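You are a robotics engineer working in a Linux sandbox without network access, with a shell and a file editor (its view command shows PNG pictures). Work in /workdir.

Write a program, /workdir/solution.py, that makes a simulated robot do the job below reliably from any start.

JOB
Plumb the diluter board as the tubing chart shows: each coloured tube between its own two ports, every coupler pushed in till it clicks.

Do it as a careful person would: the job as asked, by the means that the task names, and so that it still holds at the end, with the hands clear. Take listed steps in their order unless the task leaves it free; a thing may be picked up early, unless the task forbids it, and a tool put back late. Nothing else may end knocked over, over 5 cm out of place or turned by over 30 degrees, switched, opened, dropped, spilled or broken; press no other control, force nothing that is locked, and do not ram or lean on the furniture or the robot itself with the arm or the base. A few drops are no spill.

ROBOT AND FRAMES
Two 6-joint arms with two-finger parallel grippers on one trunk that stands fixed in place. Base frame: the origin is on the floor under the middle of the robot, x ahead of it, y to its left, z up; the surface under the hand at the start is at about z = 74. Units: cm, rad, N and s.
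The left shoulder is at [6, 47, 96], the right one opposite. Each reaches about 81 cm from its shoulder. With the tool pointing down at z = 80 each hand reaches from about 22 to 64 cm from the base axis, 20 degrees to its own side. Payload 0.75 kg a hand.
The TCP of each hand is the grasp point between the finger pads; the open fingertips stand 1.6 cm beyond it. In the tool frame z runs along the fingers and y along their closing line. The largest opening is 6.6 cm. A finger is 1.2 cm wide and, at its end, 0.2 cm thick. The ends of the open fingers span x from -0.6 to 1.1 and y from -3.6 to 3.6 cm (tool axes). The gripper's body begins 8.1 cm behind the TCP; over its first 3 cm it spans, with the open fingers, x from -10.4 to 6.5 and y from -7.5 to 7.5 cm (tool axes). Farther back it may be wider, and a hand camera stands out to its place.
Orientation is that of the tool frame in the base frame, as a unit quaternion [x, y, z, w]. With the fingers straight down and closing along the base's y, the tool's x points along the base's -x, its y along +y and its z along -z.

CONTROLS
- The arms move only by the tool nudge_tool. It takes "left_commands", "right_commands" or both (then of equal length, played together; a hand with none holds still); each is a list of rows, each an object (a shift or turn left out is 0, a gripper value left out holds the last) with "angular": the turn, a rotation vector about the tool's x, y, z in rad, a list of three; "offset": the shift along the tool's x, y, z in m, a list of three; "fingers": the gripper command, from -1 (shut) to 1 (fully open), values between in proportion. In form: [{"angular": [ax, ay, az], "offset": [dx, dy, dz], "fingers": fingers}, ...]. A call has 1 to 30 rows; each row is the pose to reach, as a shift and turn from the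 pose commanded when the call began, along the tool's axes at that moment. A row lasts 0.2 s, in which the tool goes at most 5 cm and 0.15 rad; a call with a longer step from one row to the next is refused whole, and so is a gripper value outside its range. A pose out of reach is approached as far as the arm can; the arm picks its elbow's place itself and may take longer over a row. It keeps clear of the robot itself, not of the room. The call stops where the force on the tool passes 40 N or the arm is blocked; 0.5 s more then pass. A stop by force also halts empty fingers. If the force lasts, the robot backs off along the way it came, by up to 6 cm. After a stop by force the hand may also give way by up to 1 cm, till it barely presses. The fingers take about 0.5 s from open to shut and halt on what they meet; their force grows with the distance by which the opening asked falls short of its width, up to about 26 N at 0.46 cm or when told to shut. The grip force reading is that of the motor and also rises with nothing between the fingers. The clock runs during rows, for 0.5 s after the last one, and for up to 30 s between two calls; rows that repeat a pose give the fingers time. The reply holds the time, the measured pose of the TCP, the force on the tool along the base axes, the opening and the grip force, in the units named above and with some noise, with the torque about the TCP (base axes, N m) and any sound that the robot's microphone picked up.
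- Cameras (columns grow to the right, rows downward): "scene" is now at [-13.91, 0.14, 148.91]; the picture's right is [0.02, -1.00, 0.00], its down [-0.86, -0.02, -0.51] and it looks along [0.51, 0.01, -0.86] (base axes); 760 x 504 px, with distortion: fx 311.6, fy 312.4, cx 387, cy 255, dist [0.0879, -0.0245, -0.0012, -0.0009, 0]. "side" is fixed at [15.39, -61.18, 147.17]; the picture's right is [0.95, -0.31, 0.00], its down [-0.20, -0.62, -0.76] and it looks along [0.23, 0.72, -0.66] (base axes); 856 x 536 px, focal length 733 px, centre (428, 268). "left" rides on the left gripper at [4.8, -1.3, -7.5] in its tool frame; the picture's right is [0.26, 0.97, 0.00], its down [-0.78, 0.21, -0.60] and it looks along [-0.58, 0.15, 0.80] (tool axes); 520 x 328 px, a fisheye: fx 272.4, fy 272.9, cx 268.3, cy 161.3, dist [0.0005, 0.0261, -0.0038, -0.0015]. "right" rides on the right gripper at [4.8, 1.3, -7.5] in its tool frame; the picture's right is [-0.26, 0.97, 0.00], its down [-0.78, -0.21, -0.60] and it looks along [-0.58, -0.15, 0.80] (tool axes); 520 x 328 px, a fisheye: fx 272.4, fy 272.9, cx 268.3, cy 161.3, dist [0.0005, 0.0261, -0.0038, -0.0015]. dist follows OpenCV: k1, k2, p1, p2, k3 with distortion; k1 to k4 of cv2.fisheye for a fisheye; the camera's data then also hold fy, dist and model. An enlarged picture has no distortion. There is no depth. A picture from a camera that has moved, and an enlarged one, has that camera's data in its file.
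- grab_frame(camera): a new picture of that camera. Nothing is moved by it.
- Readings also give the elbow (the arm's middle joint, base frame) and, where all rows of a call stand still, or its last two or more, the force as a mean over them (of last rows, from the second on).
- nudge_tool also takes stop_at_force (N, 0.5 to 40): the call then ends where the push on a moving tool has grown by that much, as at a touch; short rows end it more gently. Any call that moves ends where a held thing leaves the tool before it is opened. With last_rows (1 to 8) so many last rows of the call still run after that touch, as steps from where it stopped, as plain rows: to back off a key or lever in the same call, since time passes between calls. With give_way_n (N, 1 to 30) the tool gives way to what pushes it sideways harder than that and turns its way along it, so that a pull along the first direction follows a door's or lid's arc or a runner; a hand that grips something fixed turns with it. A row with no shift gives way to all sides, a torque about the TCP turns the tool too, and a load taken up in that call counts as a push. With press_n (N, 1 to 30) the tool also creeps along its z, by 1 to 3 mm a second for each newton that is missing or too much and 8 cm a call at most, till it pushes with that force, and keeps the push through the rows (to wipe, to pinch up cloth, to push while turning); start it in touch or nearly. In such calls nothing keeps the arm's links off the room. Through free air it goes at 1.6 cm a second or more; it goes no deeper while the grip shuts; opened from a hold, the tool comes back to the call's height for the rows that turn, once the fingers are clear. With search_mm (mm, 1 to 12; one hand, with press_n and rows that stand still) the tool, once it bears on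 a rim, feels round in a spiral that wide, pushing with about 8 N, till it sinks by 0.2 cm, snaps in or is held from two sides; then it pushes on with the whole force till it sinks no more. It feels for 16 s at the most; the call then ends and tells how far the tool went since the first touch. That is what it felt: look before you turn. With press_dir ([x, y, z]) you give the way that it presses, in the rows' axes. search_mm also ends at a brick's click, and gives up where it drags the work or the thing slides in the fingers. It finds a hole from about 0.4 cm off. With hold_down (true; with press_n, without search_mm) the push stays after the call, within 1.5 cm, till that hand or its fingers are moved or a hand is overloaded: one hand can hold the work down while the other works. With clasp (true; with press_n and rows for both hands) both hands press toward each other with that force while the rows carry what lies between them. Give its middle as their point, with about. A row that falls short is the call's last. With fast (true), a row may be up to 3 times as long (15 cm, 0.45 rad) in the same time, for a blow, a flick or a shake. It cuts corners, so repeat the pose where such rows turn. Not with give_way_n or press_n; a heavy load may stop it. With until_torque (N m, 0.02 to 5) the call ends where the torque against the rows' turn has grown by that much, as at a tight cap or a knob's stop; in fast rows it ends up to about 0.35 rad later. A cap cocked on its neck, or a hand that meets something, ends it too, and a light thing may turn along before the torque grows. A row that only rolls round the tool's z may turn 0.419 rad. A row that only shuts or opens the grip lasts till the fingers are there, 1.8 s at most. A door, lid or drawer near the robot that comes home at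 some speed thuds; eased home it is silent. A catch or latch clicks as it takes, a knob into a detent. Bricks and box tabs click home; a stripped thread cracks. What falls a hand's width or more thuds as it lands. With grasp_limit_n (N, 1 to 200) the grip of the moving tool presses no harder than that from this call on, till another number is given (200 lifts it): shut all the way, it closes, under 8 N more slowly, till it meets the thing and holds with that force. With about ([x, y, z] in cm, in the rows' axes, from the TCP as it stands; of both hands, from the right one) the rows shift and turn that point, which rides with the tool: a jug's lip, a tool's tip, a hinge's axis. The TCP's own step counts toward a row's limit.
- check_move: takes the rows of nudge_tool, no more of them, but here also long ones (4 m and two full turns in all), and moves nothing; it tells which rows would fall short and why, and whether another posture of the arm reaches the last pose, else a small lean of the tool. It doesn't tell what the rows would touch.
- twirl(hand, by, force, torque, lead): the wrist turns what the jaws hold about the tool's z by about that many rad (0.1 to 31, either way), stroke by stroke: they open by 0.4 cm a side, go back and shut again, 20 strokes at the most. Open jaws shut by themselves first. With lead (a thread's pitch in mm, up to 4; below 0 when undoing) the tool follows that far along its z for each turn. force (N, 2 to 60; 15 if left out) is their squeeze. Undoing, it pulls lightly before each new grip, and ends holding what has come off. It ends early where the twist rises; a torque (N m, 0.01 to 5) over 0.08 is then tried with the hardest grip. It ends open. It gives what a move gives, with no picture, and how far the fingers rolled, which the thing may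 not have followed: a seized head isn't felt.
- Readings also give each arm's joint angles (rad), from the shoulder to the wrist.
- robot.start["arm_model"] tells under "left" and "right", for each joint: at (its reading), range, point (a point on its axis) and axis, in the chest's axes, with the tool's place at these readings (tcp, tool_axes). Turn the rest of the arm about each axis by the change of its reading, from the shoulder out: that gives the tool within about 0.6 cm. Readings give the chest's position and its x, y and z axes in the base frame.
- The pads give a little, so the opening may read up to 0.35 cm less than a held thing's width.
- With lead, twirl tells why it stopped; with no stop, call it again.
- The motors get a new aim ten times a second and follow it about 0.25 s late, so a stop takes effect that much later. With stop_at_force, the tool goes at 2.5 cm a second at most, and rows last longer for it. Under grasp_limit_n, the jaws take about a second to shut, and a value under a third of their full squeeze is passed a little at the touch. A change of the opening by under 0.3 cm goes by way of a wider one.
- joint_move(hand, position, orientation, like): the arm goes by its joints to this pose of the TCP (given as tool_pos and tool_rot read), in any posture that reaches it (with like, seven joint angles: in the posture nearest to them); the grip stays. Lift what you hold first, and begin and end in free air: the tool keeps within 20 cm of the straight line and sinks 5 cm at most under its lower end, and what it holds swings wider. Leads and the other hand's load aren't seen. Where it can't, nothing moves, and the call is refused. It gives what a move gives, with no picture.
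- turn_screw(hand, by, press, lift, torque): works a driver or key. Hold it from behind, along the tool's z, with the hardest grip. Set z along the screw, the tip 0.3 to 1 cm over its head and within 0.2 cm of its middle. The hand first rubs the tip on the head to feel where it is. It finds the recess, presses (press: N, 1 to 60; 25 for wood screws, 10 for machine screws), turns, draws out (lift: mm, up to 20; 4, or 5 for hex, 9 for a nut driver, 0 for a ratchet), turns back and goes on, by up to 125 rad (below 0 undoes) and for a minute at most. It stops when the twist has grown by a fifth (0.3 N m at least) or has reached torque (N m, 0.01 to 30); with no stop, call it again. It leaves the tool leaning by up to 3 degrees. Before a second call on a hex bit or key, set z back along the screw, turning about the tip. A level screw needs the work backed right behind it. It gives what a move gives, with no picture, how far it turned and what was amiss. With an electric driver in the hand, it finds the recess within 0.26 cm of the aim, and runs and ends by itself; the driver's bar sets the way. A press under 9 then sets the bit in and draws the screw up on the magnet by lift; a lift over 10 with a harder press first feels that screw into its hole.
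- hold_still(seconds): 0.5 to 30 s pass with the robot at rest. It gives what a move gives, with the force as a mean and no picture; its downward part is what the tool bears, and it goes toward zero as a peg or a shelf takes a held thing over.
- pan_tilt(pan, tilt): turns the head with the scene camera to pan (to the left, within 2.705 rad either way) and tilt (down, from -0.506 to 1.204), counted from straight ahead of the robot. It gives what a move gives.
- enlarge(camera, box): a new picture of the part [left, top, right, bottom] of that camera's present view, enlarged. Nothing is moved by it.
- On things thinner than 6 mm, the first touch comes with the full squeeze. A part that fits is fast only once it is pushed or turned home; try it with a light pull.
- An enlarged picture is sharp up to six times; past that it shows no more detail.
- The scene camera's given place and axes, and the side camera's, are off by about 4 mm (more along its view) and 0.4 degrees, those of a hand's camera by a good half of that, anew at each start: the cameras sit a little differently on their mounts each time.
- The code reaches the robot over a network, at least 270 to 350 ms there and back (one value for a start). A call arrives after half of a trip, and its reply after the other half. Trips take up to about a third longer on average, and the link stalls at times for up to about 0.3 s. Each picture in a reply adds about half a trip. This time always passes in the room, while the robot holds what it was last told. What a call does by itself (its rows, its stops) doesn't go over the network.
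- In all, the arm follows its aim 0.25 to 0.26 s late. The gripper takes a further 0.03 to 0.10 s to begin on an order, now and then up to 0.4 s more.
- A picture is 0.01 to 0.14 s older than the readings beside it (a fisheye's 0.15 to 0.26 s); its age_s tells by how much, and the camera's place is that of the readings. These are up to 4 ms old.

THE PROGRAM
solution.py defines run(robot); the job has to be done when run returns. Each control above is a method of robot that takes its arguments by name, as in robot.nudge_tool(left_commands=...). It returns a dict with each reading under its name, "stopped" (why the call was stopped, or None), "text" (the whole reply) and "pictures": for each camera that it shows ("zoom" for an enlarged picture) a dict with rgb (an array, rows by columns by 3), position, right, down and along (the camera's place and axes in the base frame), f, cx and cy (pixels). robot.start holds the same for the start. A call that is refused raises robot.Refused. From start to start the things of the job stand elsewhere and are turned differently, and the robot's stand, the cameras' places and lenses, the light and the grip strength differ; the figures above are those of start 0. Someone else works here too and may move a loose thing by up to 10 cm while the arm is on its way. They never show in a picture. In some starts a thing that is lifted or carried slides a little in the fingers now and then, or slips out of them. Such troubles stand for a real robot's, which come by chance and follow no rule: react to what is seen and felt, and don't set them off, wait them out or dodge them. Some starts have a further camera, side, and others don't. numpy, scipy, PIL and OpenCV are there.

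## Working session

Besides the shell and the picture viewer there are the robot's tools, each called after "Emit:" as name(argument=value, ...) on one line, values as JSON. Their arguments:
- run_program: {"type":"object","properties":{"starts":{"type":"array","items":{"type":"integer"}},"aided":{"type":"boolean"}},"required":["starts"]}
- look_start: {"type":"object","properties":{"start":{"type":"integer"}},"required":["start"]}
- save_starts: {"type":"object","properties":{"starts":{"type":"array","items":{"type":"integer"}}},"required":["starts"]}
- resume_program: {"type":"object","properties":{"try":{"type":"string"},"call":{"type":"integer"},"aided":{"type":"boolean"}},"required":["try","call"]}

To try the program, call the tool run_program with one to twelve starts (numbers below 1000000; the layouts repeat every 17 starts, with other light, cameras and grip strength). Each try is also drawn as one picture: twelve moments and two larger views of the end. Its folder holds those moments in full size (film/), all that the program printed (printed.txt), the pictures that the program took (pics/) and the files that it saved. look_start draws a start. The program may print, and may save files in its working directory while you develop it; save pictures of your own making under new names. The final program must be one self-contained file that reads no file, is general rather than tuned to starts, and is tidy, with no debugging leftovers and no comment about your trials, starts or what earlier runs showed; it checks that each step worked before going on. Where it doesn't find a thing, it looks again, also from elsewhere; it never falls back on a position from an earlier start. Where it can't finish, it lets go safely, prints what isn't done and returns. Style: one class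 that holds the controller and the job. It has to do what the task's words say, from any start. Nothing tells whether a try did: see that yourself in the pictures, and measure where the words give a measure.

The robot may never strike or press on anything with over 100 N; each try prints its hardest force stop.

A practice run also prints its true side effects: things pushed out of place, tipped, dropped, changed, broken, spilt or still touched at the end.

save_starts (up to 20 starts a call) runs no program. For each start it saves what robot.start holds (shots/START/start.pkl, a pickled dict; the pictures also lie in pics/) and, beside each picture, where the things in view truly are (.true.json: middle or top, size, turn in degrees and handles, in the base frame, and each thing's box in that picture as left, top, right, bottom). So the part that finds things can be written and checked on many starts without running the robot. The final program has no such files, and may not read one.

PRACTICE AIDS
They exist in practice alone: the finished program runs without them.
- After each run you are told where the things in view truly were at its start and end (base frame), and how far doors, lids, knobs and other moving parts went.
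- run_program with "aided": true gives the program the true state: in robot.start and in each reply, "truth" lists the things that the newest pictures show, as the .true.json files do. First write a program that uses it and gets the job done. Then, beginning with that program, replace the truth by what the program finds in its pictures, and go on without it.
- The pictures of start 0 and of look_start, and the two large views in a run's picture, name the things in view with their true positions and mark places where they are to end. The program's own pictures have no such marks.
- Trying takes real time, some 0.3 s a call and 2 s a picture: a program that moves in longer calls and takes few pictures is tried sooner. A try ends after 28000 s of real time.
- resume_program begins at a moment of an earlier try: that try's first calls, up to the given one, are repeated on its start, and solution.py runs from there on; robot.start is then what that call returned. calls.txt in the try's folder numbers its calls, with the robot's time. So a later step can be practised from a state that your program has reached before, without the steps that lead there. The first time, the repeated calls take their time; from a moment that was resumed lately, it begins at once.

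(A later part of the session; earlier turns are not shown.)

```bash
cd /workdir; sed -n 1,480p src/d_job.py
```

```text
# ---------------------------------------------------------------- the job

TIMINGS = ((0.05, 0.55, 0.35, 1.0), (0.05, 0.95, 0.05, 0.95), (0.45, 1.0, 0.0, 0.6))
SHIFT_ANGLES = np.radians([52, 70, 90, 115])
SHIFT_COST, STUCK_COST, WRAP_COST = 2.5, 25.0, 50.0
BACK_ROW_COST = 5.0             # for a first coupler there: the other may get stuck on the board
BLOCKED_FORCE = 12.0            # N, upward on a hand that has landed on something
TRIES_PER_TUBE = (11, 16, 20)   # after the first, second and last round of the tubes


class Plumber:
    """Finds the board, the chart and the tubes, and plugs the couplers in one at a time.

    Places are those that the scene camera sees; drift is what each arm's readings add to them.
    A held coupler is given in the tool frame.
    """

    def __init__(self, robot):
        self.robot = robot
        self.readings = dict(robot.start)
        self.lenses = robot.start["pictures"]
        self.drift = {hand: np.zeros(3) for hand in SIDE}
        self.command = dict.fromkeys(SIDE)
        self.lead = {hand: np.zeros(6) for hand in SIDE}
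        self.trim = {hand: np.zeros(6) for hand in SIDE}
        self.mount = {hand: inverse(self.tool(hand)) @ camera_pose(self.lenses[hand])
                      for hand in SIDE}
        self.cast = {}
        self.head = None
        self.board = None
        self.chart = {}
        self.chart_pose = None
        self.seated = {}
        self.loose = {colour: [] for colour in COLOURS}
        self.lying = {colour: np.zeros((0, 3)) for colour in COLOURS}
        self.length = dict.fromkeys(COLOURS, 24.0)
        self.held = None
        self.clicked = False
        self.failures = []
        self.phantoms = {colour: [] for colour in COLOURS}
        self.shifts = dict.fromkeys(COLOURS, 0)
        self.stalls = dict.fromkeys(COLOURS, 0)

    # ------------------------------------------------------------ moving

    def call(self, control, **arguments):
        reply = getattr(self.robot, control)(**arguments)
        self.readings.update(reply)
        self.clicked |= "snap" in reply["text"]
        return reply

    def tool(self, hand):
        return pose_of(self.readings[f"{hand}_tool_pos"] - self.drift[hand],
                       Rotation.from_quat(self.readings[f"{hand}_tool_rot"]).as_matrix())

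    def opening(self, hand):
        return self.readings[f"{hand}_grip_width"]

    def blocked(self, hand):
        return self.readings[f"{hand}_contact_force"][2] > BLOCKED_FORCE

    def joints(self, hand, pose):
        return joints_for(hand, shifted(pose, self.drift[hand]))

    def take_over(self, hand):
        """Command the arm to where it is, so that the relative moves that follow add up truly."""
        joints = self.joints(hand, self.tool(hand))
        pose = self.command[hand] = tool_at(hand, joints - sag(hand, joints))
        with contextlib.suppress(self.robot.Refused):
            self.call("joint_move", hand=hand, position=list(pose[:3, 3]),
                      orientation=list(Rotation.from_matrix(pose[:3, :3]).as_quat()),
                      like=list(self.readings[f"{hand}_joint angles"]))

    def drive(self, hand, targets, opening=None, loads=0):
        """Take the joints through the targets, each led by its lag. False if the arm was stopped.

        loads, one for each target, lead the joints further so that the tool bears on something."""
        aims = []
        for before, target in zip([self.joints(hand, self.tool(hand)), *targets], targets):
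            self.lead[hand] = np.where(np.abs(target - before) > 8e-4,
                                       np.sign(target - before) * PLAY, self.lead[hand])
            aims.append(target + self.lead[hand] + self.trim[hand] - sag(hand, target))
        poses = [tool_at(hand, aim) for aim in np.add(aims, loads)]
        while poses:
            if self.command[hand] is None:
                self.take_over(hand)
            poses = [pose for start, end in itertools.pairwise([self.command[hand], *poses])
                     for pose in straight(start, end, 4.8, 0.12)]
            steps = list(itertools.takewhile(
                lambda step: np.linalg.norm(rotvec_of(step)) < 2.0,
                [inverse(self.command[hand]) @ pose for pose in poses[:30]]))
            rows = [{"offset": list(step[:3, 3] / 100), "angular": list(rotvec_of(step))}
                    for step in steps]
            if opening is not None:
                rows[0]["fingers"] = opening / 3.3 - 1
            try:
                reply = self.call("nudge_tool", **{f"{hand}_commands": rows})
            except self.robot.Refused:
                return False
            self.command[hand], poses = poses[len(rows) - 1], poses[len(rows):]
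            if reply["stopped"] or "out of reach" in reply["text"]:
                self.command[hand] = None
            if reply["stopped"]:
                return False
        return True

    def follow(self, hand, path, opening=None):
        """A long move, with time to settle at its end. False if it was stopped."""
        self.trim[hand] = np.zeros(6)
        return self.drive(hand, [self.joints(hand, pose) for pose in [*path, path[-1]]], opening)

    def slide(self, hand, shift):
        """A short, straight move. False if it was stopped."""
        path = straight(self.tool(hand), shifted(self.tool(hand), shift), 1.2)
        return self.drive(hand, [self.joints(hand, pose) for pose in path])

    def miss(self, hand, goal, onward):
        """How far the tool is from the goal; the way in which it will go on counts little."""
        offset = self.tool(hand)[:3, 3] - goal[:3, 3]
        return distance(offset, 0.6 * (offset @ onward) * onward)

    def ease(self, hand, goal, onward, within, opening=None):
        """Bring the tool to within this distance of the goal. False if it can't get there.

        Each joint runs up to the goal the way in which it will go on, so that its friction is
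        the same every time, and what is left over is made up for in the next run-up."""
        path = straight(self.tool(hand), shifted(goal, -0.5 * onward), 1.2)
        if self.strain(hand, [*path, goal], slack=0.09) == np.inf:
            return False
        target = self.joints(hand, goal)
        step = self.joints(hand, shifted(goal, 0.5 * onward)) - target
        run_up = np.copysign(np.maximum(np.abs(step), 0.004), step)
        way = [self.joints(hand, pose) for pose in path[:-1]]
        for _ in range(4):
            way += [target - share * run_up for share in (1, 1, 0.65, 0.3, 0, 0)]
            if not self.drive(hand, way, opening):
                return False
            if self.blocked(hand) or self.command[hand] is None:
                break
            left, way = target - self.joints(hand, self.tool(hand)), []
            self.trim[hand] = np.clip(self.trim[hand] + 0.65 * left, -MOST_TRIM, MOST_TRIM)
            if self.miss(hand, goal, onward) < within:
                break
        return self.miss(hand, goal, onward) < 1.0

    def push(self, hand, shift, forces):
        """Shift the held coupler, then make its tip bear with each of these forces in turn."""
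        tool = self.tool(hand)
        targets = [self.joints(hand, pose) for pose in straight(tool, shifted(tool, shift), 0.2)]
        loads = yielding(hand, targets[-1], self.held[0] + TIP * self.held[1],
                         [np.zeros(3)] * len(targets) + list(forces))
        return self.drive(hand, targets + targets[-1:] * len(forces), loads=loads)

    def grip(self, hand, opening):
        self.call("nudge_tool", **{f"{hand}_commands": [{"fingers": opening / 3.3 - 1}]})

    def travel(self, hand, goal, opening=WIDE_OPENING):
        """Take the empty hand to a pose by its joints, over whatever is in the way."""
        first, last = self.joints(hand, self.tool(hand)), self.joints(hand, goal)
        count = int(np.abs(last - first).max() / 0.09) + 12
        shares = np.linspace(0, 1, count)[1:, None]
        tubes, ways = self.arches(), []
        for hop, wait in ((0, 0), (0.15, 0), (0.2, 0.15), (0.35, 0.2), (0.5, 0.25)):
            joints = first + (last - first) * ramp(shares, wait, 1 - wait)
            joints[:, 1:2] -= hop * ramp(np.minimum(shares, 1 - shares), 0, 0.25)
            path = [shifted(tool_at(hand, row), -self.drift[hand]) for row in joints]
            crowding = self.crowding(hand, path[1:-1], opening, tubes, room=2.0)
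            ways.append((min(crowding, 100 - 2 * hop) + hop, path))
            if crowding == 0:
                break
        return self.follow(hand, min(ways, key=lambda way: way[0])[1], opening)

    def park(self, hand):
        """Take the hand out of the scene camera's view of the table."""
        goal = pose_of([28, 45 * SIDE[hand], 102], axes(-UP, level(np.pi)))
        for _ in range(3):
            if distance(self.tool(hand)[:3, 3], goal[:3, 3]) < 5 or self.travel(hand, goal):
                break
            self.slide(hand, 4 * UP)
        self.command[hand] = None

    # ------------------------------------------------------------ looking

    def look(self, camera, place, points):
        """An enlarged picture of these points by a camera that is now at this place."""
        lens = self.lenses[camera]
        local = unit(carry(inverse(place), points))
        off_axis = np.arccos(local[:, 2:])
        radius = off_axis if lens.get("model") == "fisheye" else np.tan(off_axis)
        pixels = unit(local[:, :2] + 1e-9) * radius * lens["f"] + [lens["cx"], lens["cy"]]
        size = np.array(lens["rgb"].shape[1::-1])
        low = np.clip(pixels.min(axis=0), 0, size - 60)
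        high = np.clip(pixels.max(axis=0), low + 60, size)
        shot = self.call("enlarge", camera=camera,
                         box=[int(edge) for edge in (*low, *high)])["pictures"]["zoom"]
        picture = develop(shot, place, self.cast.get(camera))
        self.cast[camera] = picture["cast"]
        return picture

    def hand_look(self, hand, points, margin):
        """A picture of these points by the hand's camera, and a mask of the fingers in it."""
        place = self.tool(hand) @ self.mount[hand]
        corners = np.array([(x, y, 0) for x in (-1, 1) for y in (-1, 1)]) @ place[:3, :3].T
        around = np.reshape(points, (-1, 1, 3)) + margin * corners
        picture = self.look(hand, place, around.reshape(-1, 3))
        return picture, finger_cover(picture, self.tool(hand), self.opening(hand))

    def aim_head(self, pan, tilt):
        self.call("pan_tilt", pan=pan, tilt=tilt)
        self.head = camera_pose(self.call("grab_frame", camera="scene")["pictures"]["scene"])

    def scene_look(self, frame, xs, ys, zs):
        return self.look("scene", self.head, carry(frame, list(itertools.product(xs, ys, zs))))

    def overview(self):
        return self.scene_look(self.board, (-31, 24), (-42, 31), [TABLE_Z])

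    def find_board_and_chart(self):
        for pan, tilt in ((0, 0.85), (0.15, 0.75), (-0.15, 0.95), (0, 0.7)):
            self.cast.pop("scene", None)
            self.aim_head(pan, tilt)
            board, match = find_board(self.scene_look(np.eye(4), (28, 72), (-40, 40), [TABLE_Z]))
            if match > 0.3:
                chart = read_chart(self.scene_look(board, [17], (-32, 32), (70, 104)), board)
                if chart:
                    self.board, (self.chart, self.chart_pose) = board, chart
                    return True
        return False

    def port(self, name, z=PORT_Z):
        return carry(self.board, [*PORTS[name], z])

    def calibrate(self, hand):
        """Set the hand's camera by its fingers, and the arm's drift by two rings on the board."""
        rings = [self.port(name) for name, (_, y) in PORTS.items() if y * SIDE[hand] > 15]
        middle = np.mean(rings, axis=0)
        toward = heading_of(middle - shoulder(hand))
        fingers_seen = False
        for height, ahead, swing in ((7, 1.5, 0), (9, -1, 0.4), (9, 3, -0.4),
                                     (13, 0, 0), (11, -2, -0.8)):
            self.travel(hand, pose_of(middle + height * UP + ahead * level(toward + swing),
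                                      axes(-UP, -level(toward + swing))), 3.6)
            if not fingers_seen:
                tool = self.tool(hand)
                picture, _ = self.hand_look(hand, carry(tool, [0, 0, 0.5]), 4.0)
                shift, on_edge = fit_fingers(picture, tool, self.opening(hand))
                fingers_seen = on_edge > 0.6
                self.mount[hand] = shifted(self.mount[hand], -shift * fingers_seen)
            picture, hidden = self.hand_look(hand, rings, 5.0)
            guess, _ = climb(
                lambda trials: sum(ring_scores(picture, ring + trials) for ring in rings),
                scattered([4, 4, 3], 20000), np.full(3, 0.15))
            fits = [fit_port(picture, ring + guess, 0.6, hidden) for ring in rings]
            if fingers_seen and all(fits):
                self.drift[hand] += np.mean([fit[0] for fit in fits], axis=0) - middle
                return True
        return False

    def anchor(self, colour):
        """The centre of this tube's coupler that is already plugged in, or None."""
        ports = [name for name in self.chart[colour] if name in self.seated]
        return self.port(ports[0], SEATED_Z) if ports else None

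    def open_ports(self, colour):
        return [name for name in self.chart[colour] if name not in self.seated]

    def on_board(self, points, margin=0.2):
        """Whether these points are over the board, or behind it."""
        x, y, _ = np.moveaxis(carry(inverse(self.board), points), -1, 0)
        return (x > -PLATE_X - margin) & (np.abs(y) < PLATE_Y + margin)

    def search_field(self, picture, colour):
        """A mask of where this tube can be; the chart is left out where it shows that colour."""
        areas = (OVERHANG if colour in HUES else TABLE_TOP), BACK_AREA
        table = [carry(self.board, list(itertools.product(*area, [TABLE_Z]))) for area in areas]
        printed = [(CHART_LEAN * height, y, TABLE_Z + height) for y in (-CHART_Y, CHART_Y)
                   for height in (4 if colour in HUES else 0, CHART_HEIGHT)]
        return cover(picture, table) * (1 - cover(picture, [carry(self.chart_pose, printed)]))

    def spot(self, picture, colour, hidden=0):
        """What looks like a coupler of this colour in a picture of the table: (coupler, score)."""
        depth = distance(at_height(picture, np.array(picture["shade"].shape[::-1]) / 2, 76),
                         picture["eye"])
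        like = likeness(picture, colour, depth) * (1 - hidden) * self.search_field(picture, colour)
        others = np.max([likeness(picture, other, depth) for other in HUES if other != colour],
                        axis=0)
        clear = cv2.erode(like, np.ones((2, 2))) * (cv2.dilate(others, disc(4)) < 0.3)
        pixels = np.argwhere(clear > 0.7)[::3, ::-1]
        points = at_height(picture, pixels.reshape(-1, 2), 74.5)
        if self.anchor(colour) is None:
            self.lying[colour] = np.concatenate([self.lying[colour],
                                                 points[~self.on_board(points)]])
        upright = [upright_coupler(picture, like, self.port(name, SEATED_Z + 0.7))
                   for name in PORTS if name not in self.seated]
        found = [(coupler, match + 0.1 + end_score(picture, like, *coupler))
                 for coupler, match in upright if match > 0.6]
        if colour == "black":
            dark_parts = [carry(self.board, [*place, z] + circle(1.1, 12))
                          for place in (*PORT_XY, KNOB) for z in (PORT_Z, 79)]
            like = like * (1 - cover(picture, dark_parts))
        found += [resting_coupler(picture, like, self.board, pixel, self.anchor(colour))
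                  for pixel in thick_spots(like, 0.7 * picture["f"] / depth, 12)]
        if self.anchor(colour) is not None:
            plugged = self.anchor(colour) - picture["eye"]
            found = [(coupler, match) for coupler, match in found if distance(plugged, 0)
                     * angle_between(coupler[0] - picture["eye"], plugged) > 3]
        return [(coupler, match - 0.15 * self.on_board(coupler[0])) for coupler, match in found]

    def believe(self, colour, sightings):
        """Take the likeliest of these sightings for the tube's loose couplers."""
        def credit(sighting):
            (centre, _), match = sighting
            return match - 0.2 * sum(distance(centre, place) < 3 for place in self.phantoms[colour])

        anchor, kept = self.anchor(colour), []
        for coupler, match in sorted(sightings, key=credit, reverse=True):
            ends = [centre for (centre, _), _ in kept] + ([] if anchor is None else [anchor])
            if match > 0.4 and len(ends) < 2 and all(
                    4 < distance(coupler[0], end) < LONGEST_TUBE for end in ends):
                kept.append((coupler, match))
        self.loose[colour] = [coupler for coupler, _ in kept]
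        if len(kept) == 2 and min(match for _, match in kept) > 0.47:
            span = distance(*(centre for centre, _ in self.loose[colour]))
            self.length[colour] = max(self.length[colour], span)

    def survey(self):
        """Check the plugged couplers, and find the loose ones, in a fresh overview."""
        picture = self.overview()
        for name, colour in list(self.seated.items()):
            seat = self.port(name, SEATED_Z)
            barrel = project(picture, seat + 0.9 * UP + scattered([0.4, 0.4, 0.6], 100))
            like = likeness(picture, colour, distance(seat, picture["eye"]))
            if sample(like, barrel[None]).mean() < 0.05:
                del self.seated[name]
        for colour in COLOURS:
            self.lying[colour] = np.zeros((0, 3))
            self.believe(colour, self.spot(picture, colour) if self.open_ports(colour) else [])

    def fly_over(self, hand, x, y):
        """Set the hand's camera high over this place in the board's frame. True if it is there."""
        middle = carry(self.board, [x, y, TABLE_Z])
        toward = level(heading_of(middle - shoulder(hand)))
        for tilt in (0.3, 0.15, 0):
            pose = pose_of(middle + 22 * UP - 4 * toward, axes(-UP - tilt * toward, -toward))
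            if self.strain(hand, [pose]) < np.inf:
                return self.travel(hand, pose, 6.6)
        return False

    def find_arch(self, colour):
        """The course of a tube from its port to its loose end, seen from afar and from above."""
        curve = arch((self.anchor(colour), -UP), self.loose[colour][0], self.length[colour])
        pictures = [self.overview()]
        x, y, _ = carry(inverse(self.board), curve.mean(axis=0))
        hand = "left" if y > -3 else "right"
        if self.fly_over(hand, min(x, -3), y):
            pictures.append(self.hand_look(hand, curve, 7)[0])
        return fit_arch(pictures, colour, curve)

    def search(self, colour):
        """Look over the table for this tube with the hands' cameras, and plan from that."""
        sightings = []
        for hand, ys in (("left", (18, 0)), ("right", (-16, -32))):
            for x, y in itertools.product((-22, -3), ys):
                if self.fly_over(hand, x, y):
                    picture, hidden = self.hand_look(hand, carry(self.board, [x, y, TABLE_Z]), 14)
                    sightings += self.spot(picture, colour, hidden)
            self.park(hand)
        for _ in range(3):
            self.believe(colour, sightings)
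            plan = self.plan(colour)
            if plan["cost"] < np.inf:
                break
            sightings = [(coupler, match) for coupler, match in sightings if all(
                distance(coupler[0], centre) > 3 for centre, _ in self.loose[colour])]
        return plan

    # ------------------------------------------------------------ planning

    def strain(self, hand, poses, slack=0.0):
        """A cost for nearness to the joints' limits; infinite where the arm can't follow."""
        joints = np.array([self.joints(hand, pose) for pose in poses])
        margins = np.minimum(joints - JOINTS_LOW, JOINTS_HIGH - joints)
        if margins.min() < -slack or np.abs(np.diff(joints, axis=0)).max(initial=0) > 0.6:
            return np.inf
        return 2 * float(ramp(margins, 0.35, 0).max(axis=0).sum())

    def arches(self, in_hand=None):
        """Points along the tubes that rise from the board, but only a stub of the one in hand."""
        points = [np.zeros((0, 3))]
        for colour, names in self.chart.items():
            ends = [(self.port(name, SEATED_Z), -UP) for name in names if name in self.seated]
            if len(ends) == 1 and colour != in_hand:
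                ends += self.loose[colour][:1]
            if len(ends) == 2:
                points.append(arch(*ends, self.length[colour]))
            elif ends:
                points.append(ends[0][0] + np.outer(np.arange(2.5, 8), UP))
        return np.concatenate(points)

    def crowding(self, hand, poses, opening, tubes, held=None, room=1.0):
        """A cost for the hand's nearness to things; infinite where it would hit a solid one.

        Along a path, as against a few poses on the spot, each touch of a tube adds up."""
        if self.board is None:
            return 0.0 if min(pose[2, 3] for pose in poses) > 92 else np.inf
        body = gripper_points(opening)
        if held is not None:
            body = np.concatenate([body, held[0] + np.outer([0.7, 1.5, TIP + 0.2], held[1])])
        wanted = room * np.clip(0.25 * (1.6 - body[:, 2]), 0.15, 1.5) + (room - 1)
        points = np.array([carry(pose, body) for pose in poses])
        plugs = [(x - 0.8, x + 0.8, y - 0.8, y + 0.8, SEATED_Z + TIP + 0.3)
                 for x, y in (PORTS[name] for name in self.seated)]
        gaps = solid_gaps(carry(inverse(self.board), points), np.array([*BOARD_PARTS, *plugs]))
        gaps = np.minimum(gaps, chart_gaps(carry(inverse(self.chart_pose), points)))
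        deck = ((points + self.drift[hand])[..., ::2] - [DECK_X, DECK_Z]).max(axis=-1).min()
        if gaps.min() < 0 or deck < -1:
            return np.inf
        cost = 4 * float(ramp(gaps / wanted, 1, 0).max() + 2 * ramp(deck, room, -1))
        if len(tubes):
            near = gripper_tree(opening).query([carry(inverse(pose), tubes) for pose in poses],
                                               distance_upper_bound=3)[0]
            stiffness = 0.4 + ramp(tubes[:, 2], 86, 81)
            touches = (ramp(near, 0.8 + 0.7 * room, 0.5) * stiffness).sum(axis=1)
            cost += float(touches.max() + 0.7 * touches.sum() * (len(poses) > 4))
        return cost

    def snagging(self, colour, grasp):
        """A cost for other tubes that the fingers would meet or catch in this grasp."""
        others = carry(inverse(grasp), np.concatenate(
            [points for other, points in self.lying.items() if other != colour]))
        if not len(others):
            return 0.0
        near = min(gripper_tree(width).query(others)[0].min()
                   for width in (HELD_WIDTH, PICK_OPENING))
        return 9 * float(ramp(near, 0.9, 0.2))

    def distrust(self, pose):
        """A cost that grows each time that picking or plugging fails in about this pose."""
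        return 2.5 * sum(distance(failed[:3, 3], pose[:3, 3]) < 2
                         and angle_between(failed[:3, 2], pose[:3, 2]) < 0.3
                         for failed in self.failures) ** 2

    def stranding(self, end):
        """A cost for leaving a tube's end at this place: too near the board or the table's edge."""
        x, y, _ = carry(inverse(self.board), end)
        return 8 * ramp(x, -14, -8) + 4 * ramp(x, -24, -29) + 4 * ramp(abs(y), 20, 27)

    def grasps(self, hand, colour, coupler, angles, neck=0.0):
        """The ways in which this hand can take the coupler, the cheapest first: (cost, grasp)."""
        centre, axis = coupler
        anchor, tubes = self.anchor(colour), self.arches(colour)
        if anchor is not None:
            own = arch((anchor, -UP), coupler, self.length[colour])
            tubes = np.concatenate([tubes, own[:-5 - 8 * (neck > NECK)]])
        lying = abs(axis[2]) < 0.25
        rolls = [0, 0.2, -0.2, 0.4, -0.4] if lying else np.radians(np.arange(-120, 121, 15))
        spare = (0.85 if neck else 0.45) * np.array([0, 1, -1])
        asides = spare if lying and self.on_board(centre, margin=3) else [0]
        found = []
        for angle, roll, aside in itertools.product(angles, rolls, asides):
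            inward = turn(axis * roll) @ axes(axis, [1e-3, 0, -1])[:, 0]
            grasp = grasp_pose(centre - neck * axis, axis, inward, angle, aside)
            poses = [backed_off(grasp, back) for back in (0, 2, 4, 6)]
            cost = self.strain(hand, poses) + (40 if lying else 0.8) * roll ** 2 + neck + abs(aside)
            if cost < np.inf:
                cost += self.crowding(hand, poses, PICK_OPENING, tubes)
            if cost < np.inf:
                found.append((cost + self.snagging(colour, grasp) + self.distrust(grasp), grasp))
        return sorted(found, key=lambda item: item[0])

    def pluggings(self, hand, colour, name, held, other_end):
        """The poses in which this hand can have the held coupler seated: (cost, pose)."""
        seat = self.port(name, SEATED_Z)
        tubes = np.concatenate([self.arches(colour),
                                arch((seat, -UP), other_end, self.length[colour])[5:]])
        for heading in np.radians(np.arange(-180, 180, 10)):
            final = posed(held, seat, -UP, level(heading))
            poses = [final, shifted(final, 2 * UP), shifted(final, (HOVER_Z - SEATED_Z) * UP),
```

```bash
cd /workdir; sed -n 480,960p src/d_job.py
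```

```text
            poses = [final, shifted(final, 2 * UP), shifted(final, (HOVER_Z - SEATED_Z) * UP),
                     shifted(final, UP - 4 * final[:3, 2])]
            cost = self.strain(hand, poses)
            if cost < np.inf:
                backward = abs(wrapped(heading_of(other_end[0] - seat) - heading))
                cost += self.crowding(hand, poses, PICK_OPENING, tubes)
                cost += 4 * ramp(backward, 1.4, np.pi) + self.distrust(final)
            if cost < np.inf:
                yield cost, final

    def routes(self, colour, centre, other, name):
        """Ways for a coupler to go to a port.

        Each is (cost, detour, how the other end will then be, its bearings along the way)."""
        anchor, hover = self.anchor(colour), self.port(name, HOVER_Z)
        if anchor is None:
            detours = [[carry(self.board, [front, np.clip(PORTS[name][1] + side, -30, 25), 80.5])]
                       for front in (-14, -22) for side in (-8, 0, 8)]
        else:
            radius = max(9.0, (distance(centre[:2], anchor[:2])
                               + distance(hover[:2], anchor[:2])) / 2)
            halfway = unit(unit((centre - anchor) * [1, 1, 0]) + unit((hover - anchor) * [1, 1, 0]))
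            detours = [[(anchor + sign * radius * halfway) * [1, 1, 0] + HOVER_Z * UP]
                       for sign in (1, -1)]
        for detour in [[], *detours]:
            line = along_line([centre, *detour, hover], 30)
            cost = 0.03 * run_of(line)
            if anchor is None:
                end = trailed(other, line, self.length[colour], STANDOFF)
                second = next(self.port(port) for port in self.chart[colour] if port != name)
                swing = abs(wrapped(heading_of(end - hover) - heading_of(second - hover)))
                cost += self.stranding(end) + 1.5 * swing + BACK_ROW_COST * ("filter" in name)
                yield (cost, detour, standing_at(end, hover),
                       [heading_of(other - centre), heading_of(end - hover)])
            else:
                closest = np.linalg.norm((line - anchor)[:, :2], axis=1).min()
                cost += 6 * ramp(closest, min(9, distance(hover[:2], anchor[:2])), 2)
                yield cost, detour, (anchor, -UP), [heading_of(anchor - point) for point in line]

    def deliveries(self, hand, colour, start, held, other):
        """The ways to bring a held coupler over an open port, as options for best_option."""
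        centre = carry(start, held[0])
        for name in self.open_ports(colour):
            routes = sorted(self.routes(colour, centre, other, name),
                            key=lambda route: route[0])[:3]
            for cost, final in self.pluggings(hand, colour, name, held, routes[0][2]):
                heading, yaw = heading_of(final[:3, 2]), tilt_and_yaw(start, final)[1]
                hover = self.port(name, HOVER_Z) - 1.8 * level(heading)
                for route_cost, detour, end, bearings in routes:
                    twist = (0.7 * yaw ** 2
                             + WRAP_COST * ramp(winding(heading, yaw, bearings), 2.2, 3.5))
                    yield {"cost": cost + twist + route_cost, "hand": hand, "start": start,
                           "held": held, "stops": [*detour, hover], "final": final,
                           "port": name, "other end": end}

    def resting_places(self, colour, centre, other):
        """Places where a coupler could be put down: (cost of plugging from there, coupler)."""
        anchor, length = self.anchor(colour), self.length[colour]
        if anchor is None:
            layouts = []
            for x, y in itertools.product((-15, -19, -23), (-31, -25, -18, -13, -8, 8, 13, 18, 22)):
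                place = carry(self.board, [x, y, TABLE_Z + BARREL])
                end = trailed(other, [centre, place], length, 1.0)
                x, y, _ = carry(inverse(self.board), end)
                risk = (0.35 * max(0, length - distance(place, other)) + 4 * ramp(x, -12, -8)
                        + 5 * ramp(x, -26, -31) + 10 * ramp(y, 23, 28) + 5 * ramp(y, -30, -38))
                layouts.append((risk, [(place, unit(place - end)), (end, unit(end - place))]))
        else:
            places = [anchor + STANDOFF * length * level(bearing)
                      for bearing in np.radians(np.arange(0, 360, 20))]
            layouts = [(self.stranding(place), [standing_at(place, anchor)]) for place in places]
        places = [(risk + self.plan_plugging(colour, couplers)["cost"], couplers[0])
                  for risk, couplers in layouts if risk < 5]
        return sorted(places, key=lambda place: place[0])[:8]

    def set_downs(self, hand, colour, start, held, places):
        """The ways to put a held coupler down at these places, as options for best_option.

        A tube that is plugged in at its other end springs back if it is taken far."""
        tubes, per_cm = self.arches(colour), 0.03 if self.anchor(colour) is None else 0.25
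        for cost, (centre, axis) in places:
            final = posed(held, centre + 0.4 * UP, axis, -UP)
            poses = [final, backed_off(final, 4)]
            cost += self.strain(hand, poses) + self.crowding(hand, poses, PICK_OPENING, tubes)
            cost += per_cm * distance(centre, carry(start, held[0]))
            cost += 0.3 * tilt_and_yaw(start, final)[1] ** 2 + self.distrust(final)
            yield {"cost": cost + SHIFT_COST * (1 + 2 * self.shifts[colour]),
                   "hand": hand, "start": start, "held": held, "stops": [centre + 3.5 * UP],
                   "final": final, "port": None}

    def transport(self, option, tubes):
        """The best path that lifts the held coupler and takes it by the stops, and its cost."""
        hand, start, held = option["hand"], option["start"], option["held"]
        centre = carry(start, held[0])
        best = np.inf, None
        for extra, timing in itertools.product((0, 3.5, 8, 12), TIMINGS):
            if best[0] < 0.6 * extra + 0.5:
                break
            lift = max(1.5, (81.0 if self.on_board(centre) else 78.5) + extra - centre[2])
            rise = straight(start, shifted(start, lift * UP), 1.5)
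            path = rise + carrying(rise[-1], held[0],
                                   [stop + extra * UP for stop in option["stops"]],
                                   *tilt_and_yaw(start, option["final"]), timing)
            if extra:
                path += straight(path[-1], shifted(path[-1], -extra * UP), 1.5)
            cost = 0.6 * extra + self.strain(hand, path, slack=0.05)
            if cost < best[0]:
                cost += self.crowding(hand, path[len(rise) - 1::2], HELD_WIDTH, tubes, held)
            if cost < best[0]:
                best = cost, path
        return best

    def best_option(self, colour, options):
        """The cheapest option, with its path; its cost is infinite if none can be carried out."""
        best, tubes = {"cost": np.inf}, self.arches(colour)
        for option in sorted(options, key=lambda option: option["cost"])[:60]:
            if option["cost"] >= best["cost"] - 1.0:
                break
            extra, path = self.transport(option, tubes)
            if option["cost"] + extra < best["cost"]:
                best = dict(option, cost=option["cost"] + extra, path=path)
        return best

    def other_end(self, colour, coupler, couplers):
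        """The centre of the tube's other loose coupler, or a guess at it."""
        centre, axis = coupler
        others = [other for other, _ in couplers if distance(other, centre) > 5]
        return others[0] if others else centre - self.length[colour] * level(heading_of(axis))

    def plan_plugging(self, colour, couplers):
        """The best way to take one of these couplers and plug it in."""
        options = []
        for hand, coupler in itertools.product(SIDE, couplers):
            other = self.other_end(colour, coupler, couplers)
            for cost, grasp in self.grasps(hand, colour, coupler, [GRIP_ANGLE])[:4]:
                options += [dict(option, cost=option["cost"] + cost) for option in self.deliveries(
                    hand, colour, grasp, moved(inverse(grasp), coupler), other)]
        return self.best_option(colour, options)

    def plan_shifting(self, colour, curve=None):
        """The best way to take a loose coupler to where it can be plugged in from.

        Given the tube's course, the fingers take its arch, which is clear of the board's parts."""
        couplers, options = self.loose[colour], []
        for coupler in couplers:
            holds = ([(coupler, 0), (coupler, NECK)] if curve is None
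                     else [straightened(curve, index) for index in (13, 15, 17, 19)])
            grasps = [(hand, end, *found) for hand, (end, neck) in itertools.product(SIDE, holds)
                      for found in self.grasps(hand, colour, end, SHIFT_ANGLES, neck)[:8]]
            places = grasps and self.resting_places(colour, coupler[0],
                                                    self.other_end(colour, coupler, couplers))
            places = [place for place in places if distance(place[1][0], coupler[0]) > 3]
            for hand, end, cost, grasp in grasps:
                options += [dict(option, cost=option["cost"] + cost) for option in self.set_downs(
                    hand, colour, grasp, moved(inverse(grasp), end), places)]
        return self.best_option(colour, options)

    def plan(self, colour, plugging=None):
        """The best next step for this tube: to plug a coupler in, or first to shift one."""
        plans = [plugging or self.plan_plugging(colour, self.loose[colour])]
        if plans[0]["cost"] > 7.5:
            plans.append(self.plan_shifting(colour))
        return min(plans, key=lambda plan: plan["cost"])

    # ------------------------------------------------------------ handling a coupler

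    def find_coupler(self, hand, colour, plan, coupler, reach, lean):
        """The coupler near this guess as the hand's camera shows it, or None.

        Where the plan takes the tube by its arch, it is the tube that is looked for."""
        if by_its_arch(plan):
            neck = neck_of(plan["held"])
            spot = coupler[0] - neck * coupler[1]
            picture, hidden = self.hand_look(hand, spot, 3.5 + reach)
            seen = fit_tube(picture, colour, spot, coupler[1], 1.5 + reach, hidden)
            return seen and (seen[0] + neck * seen[1], seen[1])
        for more in (0, 1):
            picture, hidden = self.hand_look(hand, coupler[0] - 0.3 * coupler[1],
                                             2.9 + reach + more)
            centre, axis, match, on_edge = fit_coupler(picture, colour, *coupler, reach + more,
                                                       lean + 0.3 * more, hidden)
            if match > 0.25 and on_edge > 0.5 and match + on_edge > 1.05:
                return centre, axis
        return None

    def approach(self, colour, plan):
        """Bring a hand over the coupler, planning anew if it isn't as thought.

        Returns the plans that were begun, and the coupler as the hand sees it or None."""
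        begun = []
        for leeway, lean in ((2, 0.25), (3, 0.3), (5, 0.5)):
            if plan["cost"] == np.inf:
                break
            begun.append(plan)
            hand, expected = plan["hand"], moved(plan["start"], plan["held"])
            self.park(next(other for other in SIDE if other != hand))
            seen = (self.travel(hand, backed_off(plan["start"], 6))
                    and self.find_coupler(hand, colour, plan, expected, 2.5, 0.55))
            if not seen:
                self.phantoms[colour].append(expected[0])
                break
            centre, axis = seen
            offset = distance(centre, expected[0])
            if by_its_arch(plan) or (offset < leeway and angle_between(axis, expected[1]) < lean):
                return begun, seen
            centre = expected[0] if offset < 2 else centre
            axis = axis if abs(axis[2]) > 0.2 else unit(axis * [1, 1, 0])
            z = max(floor_under(self.board, centre) + resting_height(axis), centre[2] - 1)
            self.loose[colour] = [(np.array([*centre[:2], z]), axis)] + [
                other for other in self.loose[colour] if distance(other[0], expected[0]) > 1]
            plan = self.plan(colour)
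        return begun, None

    def regrasp(self, hand, plan, centre, axis):
        """The planned grasp, moved onto this coupler and turned with it as far as the arm can."""
        held = plan["held"]
        place, planned = moved(plan["start"], held)
        for share in (0, 0.35, 0.7, 1):
            aim = unit(axis + share * (planned - axis))
            inward = axes(aim, plan["start"][:3, 2])[:, 0]
            grasp = grasp_pose(centre - neck_of(held) * axis, aim, inward,
                               angle_between(held[1], UP), held[0][1])
            if self.strain(hand, [grasp], slack=0.04) + self.crowding(
                    hand, [shifted(grasp, place - centre + 0.3 * UP)], PICK_OPENING, []) < np.inf:
                break
        return grasp

    def straddle(self, hand, colour, plan, coupler, beyond):
        """Set the open fingers round the coupler, taking it to be farther than it looks by beyond.

        Returns the coupler as last seen, or None."""
        for back in (2.2, 0, 0, 0):
            grasp = self.regrasp(hand, plan, *self.farther(hand, coupler, beyond))
            onward = grasp[:3, 3] - backed_off(grasp, 1)[:3, 3]
            if self.miss(hand, grasp, onward) < 0.18:
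                break
            if not self.ease(hand, backed_off(grasp, back), onward, 0.12 + 0.15 * back,
                             PICK_OPENING):
                return coupler if self.miss(hand, grasp, onward) < 0.4 else None
            coupler = self.find_coupler(hand, colour, plan, coupler, 0.5 + 0.2 * back, 0.2)
            if not coupler:
                break
        return coupler

    def farther(self, hand, coupler, beyond):
        eye = (self.tool(hand) @ self.mount[hand])[:3, 3]
        return coupler[0] + beyond * unit(coupler[0] - eye), coupler[1]

    def pick(self, hand, colour, plan, coupler):
        """Close the fingers on the coupler as the plan has it. True if they hold it.

        A dark coupler's shadow can make it look too near, so a second try reaches farther,
        unless the fingers have already landed on something."""
        for beyond in np.add((0, 1.0), 0.7 * by_its_arch(plan)):
            coupler = self.straddle(hand, colour, plan, coupler, beyond)
            if not coupler:
                break
            landed = self.blocked(hand)
            self.grip(hand, 0)
            centre, axis = moved(inverse(self.tool(hand)), self.farther(hand, coupler, beyond))
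            self.held = centre * [1, 0, 1], unit(axis * [1, 0, 1])
            if self.holding(hand):
                self.draw_out(hand)
                return True
            self.grip(hand, PICK_OPENING)
            if landed:
                break
        return False

    def draw_out(self, hand):
        """If the held coupler stands in a port, pull it straight up: its catch may have taken."""
        centre, axis = moved(self.tool(hand), self.held)
        nearest = min(distance(centre, self.port(name, SEATED_Z)) for name in PORTS)
        if axis[2] < -0.9 and nearest < 2.5:
            self.push(hand, -axis, [-force * axis for force in (6, 12, 18, 24, 24)])

    def holding(self, hand):
        """Whether the fingers are as far apart as what they should hold is thick."""
        neck = neck_of(self.held)
        least, most = 0.95 if neck < NECK - 1 else 0.15, 1.6 if neck < NECK + 2 else 0.7
        return least < self.opening(hand) < most

    def sight_port(self, hand, colour, port, reach, neighbours=()):
        """Measure the held coupler and the port in one picture.

        Returns whether the coupler was seen in the fingers, and (port, its normal) or None."""
        tool = self.tool(hand)
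        centre, axis = moved(tool, self.held)
        picture, hidden = self.hand_look(hand, [centre - 0.8 * axis, port], 1.6 + 0.7 * reach)
        for slip, lean in ((0.6, 0.25), (1.5, 0.7)):
            *seen, match, on_edge = fit_coupler(picture, colour, centre, axis, slip, lean, hidden,
                                                tool[:3, 1])
            if match > 0.25 and on_edge > 0.7:
                self.held = moved(inverse(tool), seen)
                break
        hidden = np.maximum(hidden, coupler_cover(picture, *moved(tool, self.held)))
        return (self.holding(hand) and match + on_edge > 1.0,
                fit_port(picture, port, reach, hidden, neighbours))

    def tip(self, hand):
        return carry(self.tool(hand), self.held[0] + TIP * self.held[1])

    def find_port(self, hand, colour, name):
        """Find the port from above, from a few places if need be: (port, its normal), or None."""
        frame = axes(UP, self.tool(hand)[:3, 2])
        neighbours = [self.port(other) for other in PORTS if other not in (name, *self.seated)]
        for step in ((-1.5, 0, 0), (-0.8, 1.2, 0.3), (-0.5, -2.4, 0), (-1.5, 1.2, 0), None):
            in_hand, port = self.sight_port(hand, colour, self.port(name), 3.0, neighbours)
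            if in_hand and port:
                return port
            if not (step and self.holding(hand) and self.slide(hand, frame @ step)):
                return None

    def line_up(self, hand, colour, name, port, normal):
        """Bring the stem just over the hole and square to it: (port, its normal), or None."""
        misses = 0
        for height in (1.2, 0.6, 0.6, 0.6, 0.6, 0.6):
            tool = self.tool(hand)
            rotation = turn(swing_onto(tool[:3, :3] @ self.held[1], -normal)) @ tool[:3, :3]
            goal = pose_of(port - rotation @ (self.held[0] + TIP * self.held[1]), rotation)
            final = posed(self.held, self.port(name, SEATED_Z), -UP, rotation[:, 2])
            if (misses > 1 or self.crowding(hand, [final], HELD_WIDTH, []) == np.inf
                    or not self.ease(hand, shifted(goal, height * normal), -normal,
                                     0.06 if height < 1 else 0.25)):
                return None
            in_hand, seen = self.sight_port(hand, colour, port, 0.6 + misses)
            if not (in_hand and seen):
                misses += 1
                continue
            port, normal = seen
            above = self.tip(hand) - port
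            if (above @ normal < 0.9 and np.linalg.norm(np.cross(above, normal)) < 0.08
                    and angle_between(self.tool(hand)[:3, :3] @ self.held[1], -normal) < 0.04):
                break
        return seen if in_hand else None

    def push_home(self, hand, port, normal):
        """Push the stem, now in the hole, home until it clicks, rocking it if need be."""
        round_about = np.tile(circle(1, 8), (2, 1))
        for force, rock in ((16, 0), (18, 6), (23, 9)):
            left = 1.2 + (self.tip(hand) - port) @ normal
            forces = [-normal * force * share for share in (0.3, 0.6, 1, 1)]
            if rock:
                forces += [*(rock * round_about - force * normal), -force * normal]
            if self.clicked or not self.push(hand, -normal * np.clip(left, 0, 0.9), forces):
                return

    def plug(self, hand, colour, name):
        """Set the held coupler, now near its port, into the hole and push it home."""
        self.clicked = False
        seen, veer = self.find_port(hand, colour, name), np.zeros(3)
        for _ in range(5):
            seen = seen and self.line_up(hand, colour, name, *seen)
            if not seen:
                return False
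            port, normal = seen
            above = (self.tip(hand) - port) @ normal
            self.push(hand, -normal * (above + 0.5) - veer, [-2 * normal] * 2)
            in_hand, seen_now = self.sight_port(hand, colour, port, 0.5)
            port, _ = seen_now or seen
            astray = np.cross(normal, np.cross(self.tip(hand) - port, normal))
            veer += np.clip(0.4 * astray, -0.15, 0.15)
            if in_hand and (port - self.tip(hand)) @ normal > 0.25:
                self.push_home(hand, port, normal)
            if self.clicked:
                self.seated[name] = colour
                self.push(hand, np.zeros(3), [np.zeros(3)])
                return True
            self.push(hand, 0.3 * normal, [6 * normal] * 2)
            self.slide(hand, normal * max(0, 1.0 - (self.tip(hand) - port) @ normal))
            in_hand, seen_now = self.sight_port(hand, colour, port, 0.8)
            seen = in_hand and (seen_now or seen)
        return False

    def deliver(self, hand, colour, other):
        """Carry the held coupler to a port and plug it in. True if it clicked home."""
        options = self.deliveries(hand, colour, self.tool(hand), self.held, other)
        plan = self.best_option(colour, options)
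        if plan["cost"] < np.inf:
            if self.follow(hand, plan["path"]) and self.plug(hand, colour, plan["port"]):
                self.loose[colour] = [plan["other end"]]
                return True
            self.failures.append(plan["final"])
        return False

    def put_down(self, hand, colour, other):
        """Put the held coupler where it can well be taken again, or else on the table below."""
        start = self.tool(hand)
        places = self.resting_places(colour, carry(start, self.held[0]), other)
        places = [(min(cost, 40), coupler) for cost, coupler in places]
        plan = self.best_option(colour, self.set_downs(hand, colour, start, self.held, places))
        if plan["cost"] < np.inf:
            self.follow(hand, plan["path"] + straight(plan["path"][-1], plan["final"], 0.7))
            self.failures.append(plan["final"])
        self.shifts[colour] += 1

    def let_go(self, hand):
        self.grip(hand, PICK_OPENING)
        self.slide(hand, UP - 4 * self.tool(hand)[:3, 2])

    def handle(self, colour, plan, coupler):
        """Pick the coupler up and do with it as planned. True if the fingers had it to the end."""
        hand, other = plan["hand"], self.other_end(colour, coupler, self.loose[colour])
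        picked = self.pick(hand, colour, plan, coupler)
        plugged = picked and plan["port"] and self.deliver(hand, colour, other)
        if plugged:
            self.shifts[colour] = self.stalls[colour] = 0
        elif picked and self.holding(hand):
            self.put_down(hand, colour, other)
        kept = plugged or (picked and self.holding(hand))
        self.let_go(hand)
        return kept

    def advance(self, colour, plan):
        """Take a coupler of this colour, and plug it in or put it in a better place."""
        self.stalls[colour] += 1
        plans, coupler = self.approach(colour, plan)
        if not (coupler and self.handle(colour, plans[-1], coupler)):
            self.failures += [begun["start"] for begun in plans]
        for hand in SIDE:
            self.park(hand)

    # ------------------------------------------------------------ the whole job

    def plumb(self, tries, limit):
        """Plug the tubes in, those with the farthest ports first, up to limit tries for each."""
        rank = {colour: -sum(PORTS[name][0] for name in self.chart[colour]) for colour in COLOURS}
        while True:
            self.survey()
            left = [colour for colour in COLOURS
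                    if self.open_ports(colour) and tries[colour] < limit]
            if not left:
                return
            due = ([colour for colour in left if self.anchor(colour) is not None]
                   or [colour for colour in left if rank[colour] == min(map(rank.get, left))])
            plans = {colour: self.plan_plugging(colour, self.loose[colour]) for colour in due}
            colour = min(due, key=lambda colour: plans[colour]["cost"])
            tries[colour] += 1
            plan = self.plan(colour, plans[colour])
            stuck = self.stalls[colour] % 3 == 2 or plan["cost"] > STUCK_COST
            if stuck and self.loose[colour] and self.anchor(colour) is not None:
                freeing = self.plan_shifting(colour, self.find_arch(colour))
                plan = freeing if freeing["cost"] < np.inf else plan
            if plan["cost"] == np.inf:
                plan = self.search(colour)
                tries[colour] += 2 * (plan["cost"] == np.inf)
            self.advance(colour, plan)

    def run(self):
        for hand in SIDE:
            self.park(hand)
        if not self.find_board_and_chart():
            print("Nothing done: the board or its chart wasn't found.")
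            return
        for hand in SIDE:
            self.calibrate(hand)
            self.park(hand)
        tries = dict.fromkeys(COLOURS, 0)
        for limit in TRIES_PER_TUBE:
            try:
                self.plumb(tries, limit)
            except (ValueError, cv2.error, self.robot.Refused) as trouble:
                print(f"A step broke off: {trouble}")
                for hand in SIDE:
                    self.let_go(hand)
                    self.park(hand)
        missing = [name for name in PORTS if name not in self.seated]
        if missing:
            print("Not plugged in: " + ", ".join(missing))
        else:
            print("All ten couplers clicked home.")


def run(robot):
    Plumber(robot).run()
```

```bash
cd /workdir; cat dev/build.sh; dev/build.sh final; cp solution.py dev/solution_042.py; rm -rf src_v12; cp -r src src_v12; md5sum solution.py; wc -l solution.py; grep -n "print(\|open(\|imwrite\|truth\|pickle\|log(" solution.py; awk 'length>100' solution.py | wc -l; python -c "import ast;ast.parse(open('solution.py').read())"; python -m pyflakes solution.py 2>&1 | head; sed -n 1,60p solution.py
```

```text
#!/bin/bash
# build.sh [extra]  -> dev build;  build.sh final -> clean build
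cd /workdir
if [ "$1" = final ]; then cat src/*.py > solution.py; else cat src/*.py dev/tail.py $1 > solution.py; fi
python -m py_compile solution.py && wc -l solution.py
1891 solution.py
1589b43635d4153ac2f095a464de71f5  solution.py
1891 solution.py
225:            "shade": np.log(value + 0.03) + 0.6 * (value - rgb.min(axis=2)) / (value + 0.1),
1869:            print("Nothing done: the board or its chart wasn't found.")
1879:                print(f"A step broke off: {trouble}")
1885:            print("Not plugged in: " + ", ".join(missing))
1887:            print("All ten couplers clicked home.")
0
python3.13: No module named pyflakes
"""Plumb the diluter board as its tubing chart shows.

Lengths are in cm and angles in rad. A pose is a 4 x 4 matrix in the base frame. A coupler is
a pair (centre, axis), its axis pointing from the tube to the steel stem.
"""
import contextlib
import functools
import itertools

import cv2
import numpy as np
from scipy.optimize import linear_sum_assignment
from scipy.spatial import cKDTree
from scipy.spatial.distance import cdist
from scipy.spatial.transform import Rotation

UP = np.array([0.0, 0.0, 1.0])
SIDE = {"left": 1, "right": -1}
TABLE_Z = 74.0

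# The board, in its own frame (x away from the robot, y to the left, z as in the base frame).
PORTS = {
    "splitter A": (3.2, 19.0), "splitter B": (-3.2, 19.0),
    "filter in": (4.8, 6.0), "filter out": (4.8, -6.0),
    "capillary in": (-4.4, 12.0), "capillary out": (-4.4, 2.5),
    "valve in": (-4.4, -4.0), "valve out": (-4.4, -12.0),
    "mixer A": (3.2, -19.0), "mixer B": (-3.2, -19.0),
}
PORT_XY = np.array(list(PORTS.values()))
PLATE_X, PLATE_Y, PLATE_Z, PORT_Z = 8.5, 22.5, 75.1, 78.1
RING_RADIUS, RING_HEIGHT, HOLE_RIM = 0.84, 0.04, 0.41

# The chart, in its own frame (the origin under the middle of its lower edge, x to its back).
CHART_Y, CHART_HEIGHT, CHART_LEAN = 21.0, 26.5, 0.35
CHART_FOOT = np.array([(-24.0, 11.35), (24.0, 11.35)])      # its lower corners, as if drawn on it


# ---------------------------------------------------------------- geometry

def unit(vector):
    vector = np.asarray(vector, float)
    return vector / np.maximum(np.linalg.norm(vector, axis=-1, keepdims=True), 1e-12)


def distance(a, b):
    return float(np.linalg.norm(np.subtract(a, b)))


def angle_between(a, b):
    return float(np.arccos(np.clip(unit(a) @ unit(b), -1, 1)))


def level(heading):
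    return np.array([np.cos(heading), np.sin(heading), 0.0])


def heading_of(vector):
    return float(np.arctan2(vector[1], vector[0]))
```

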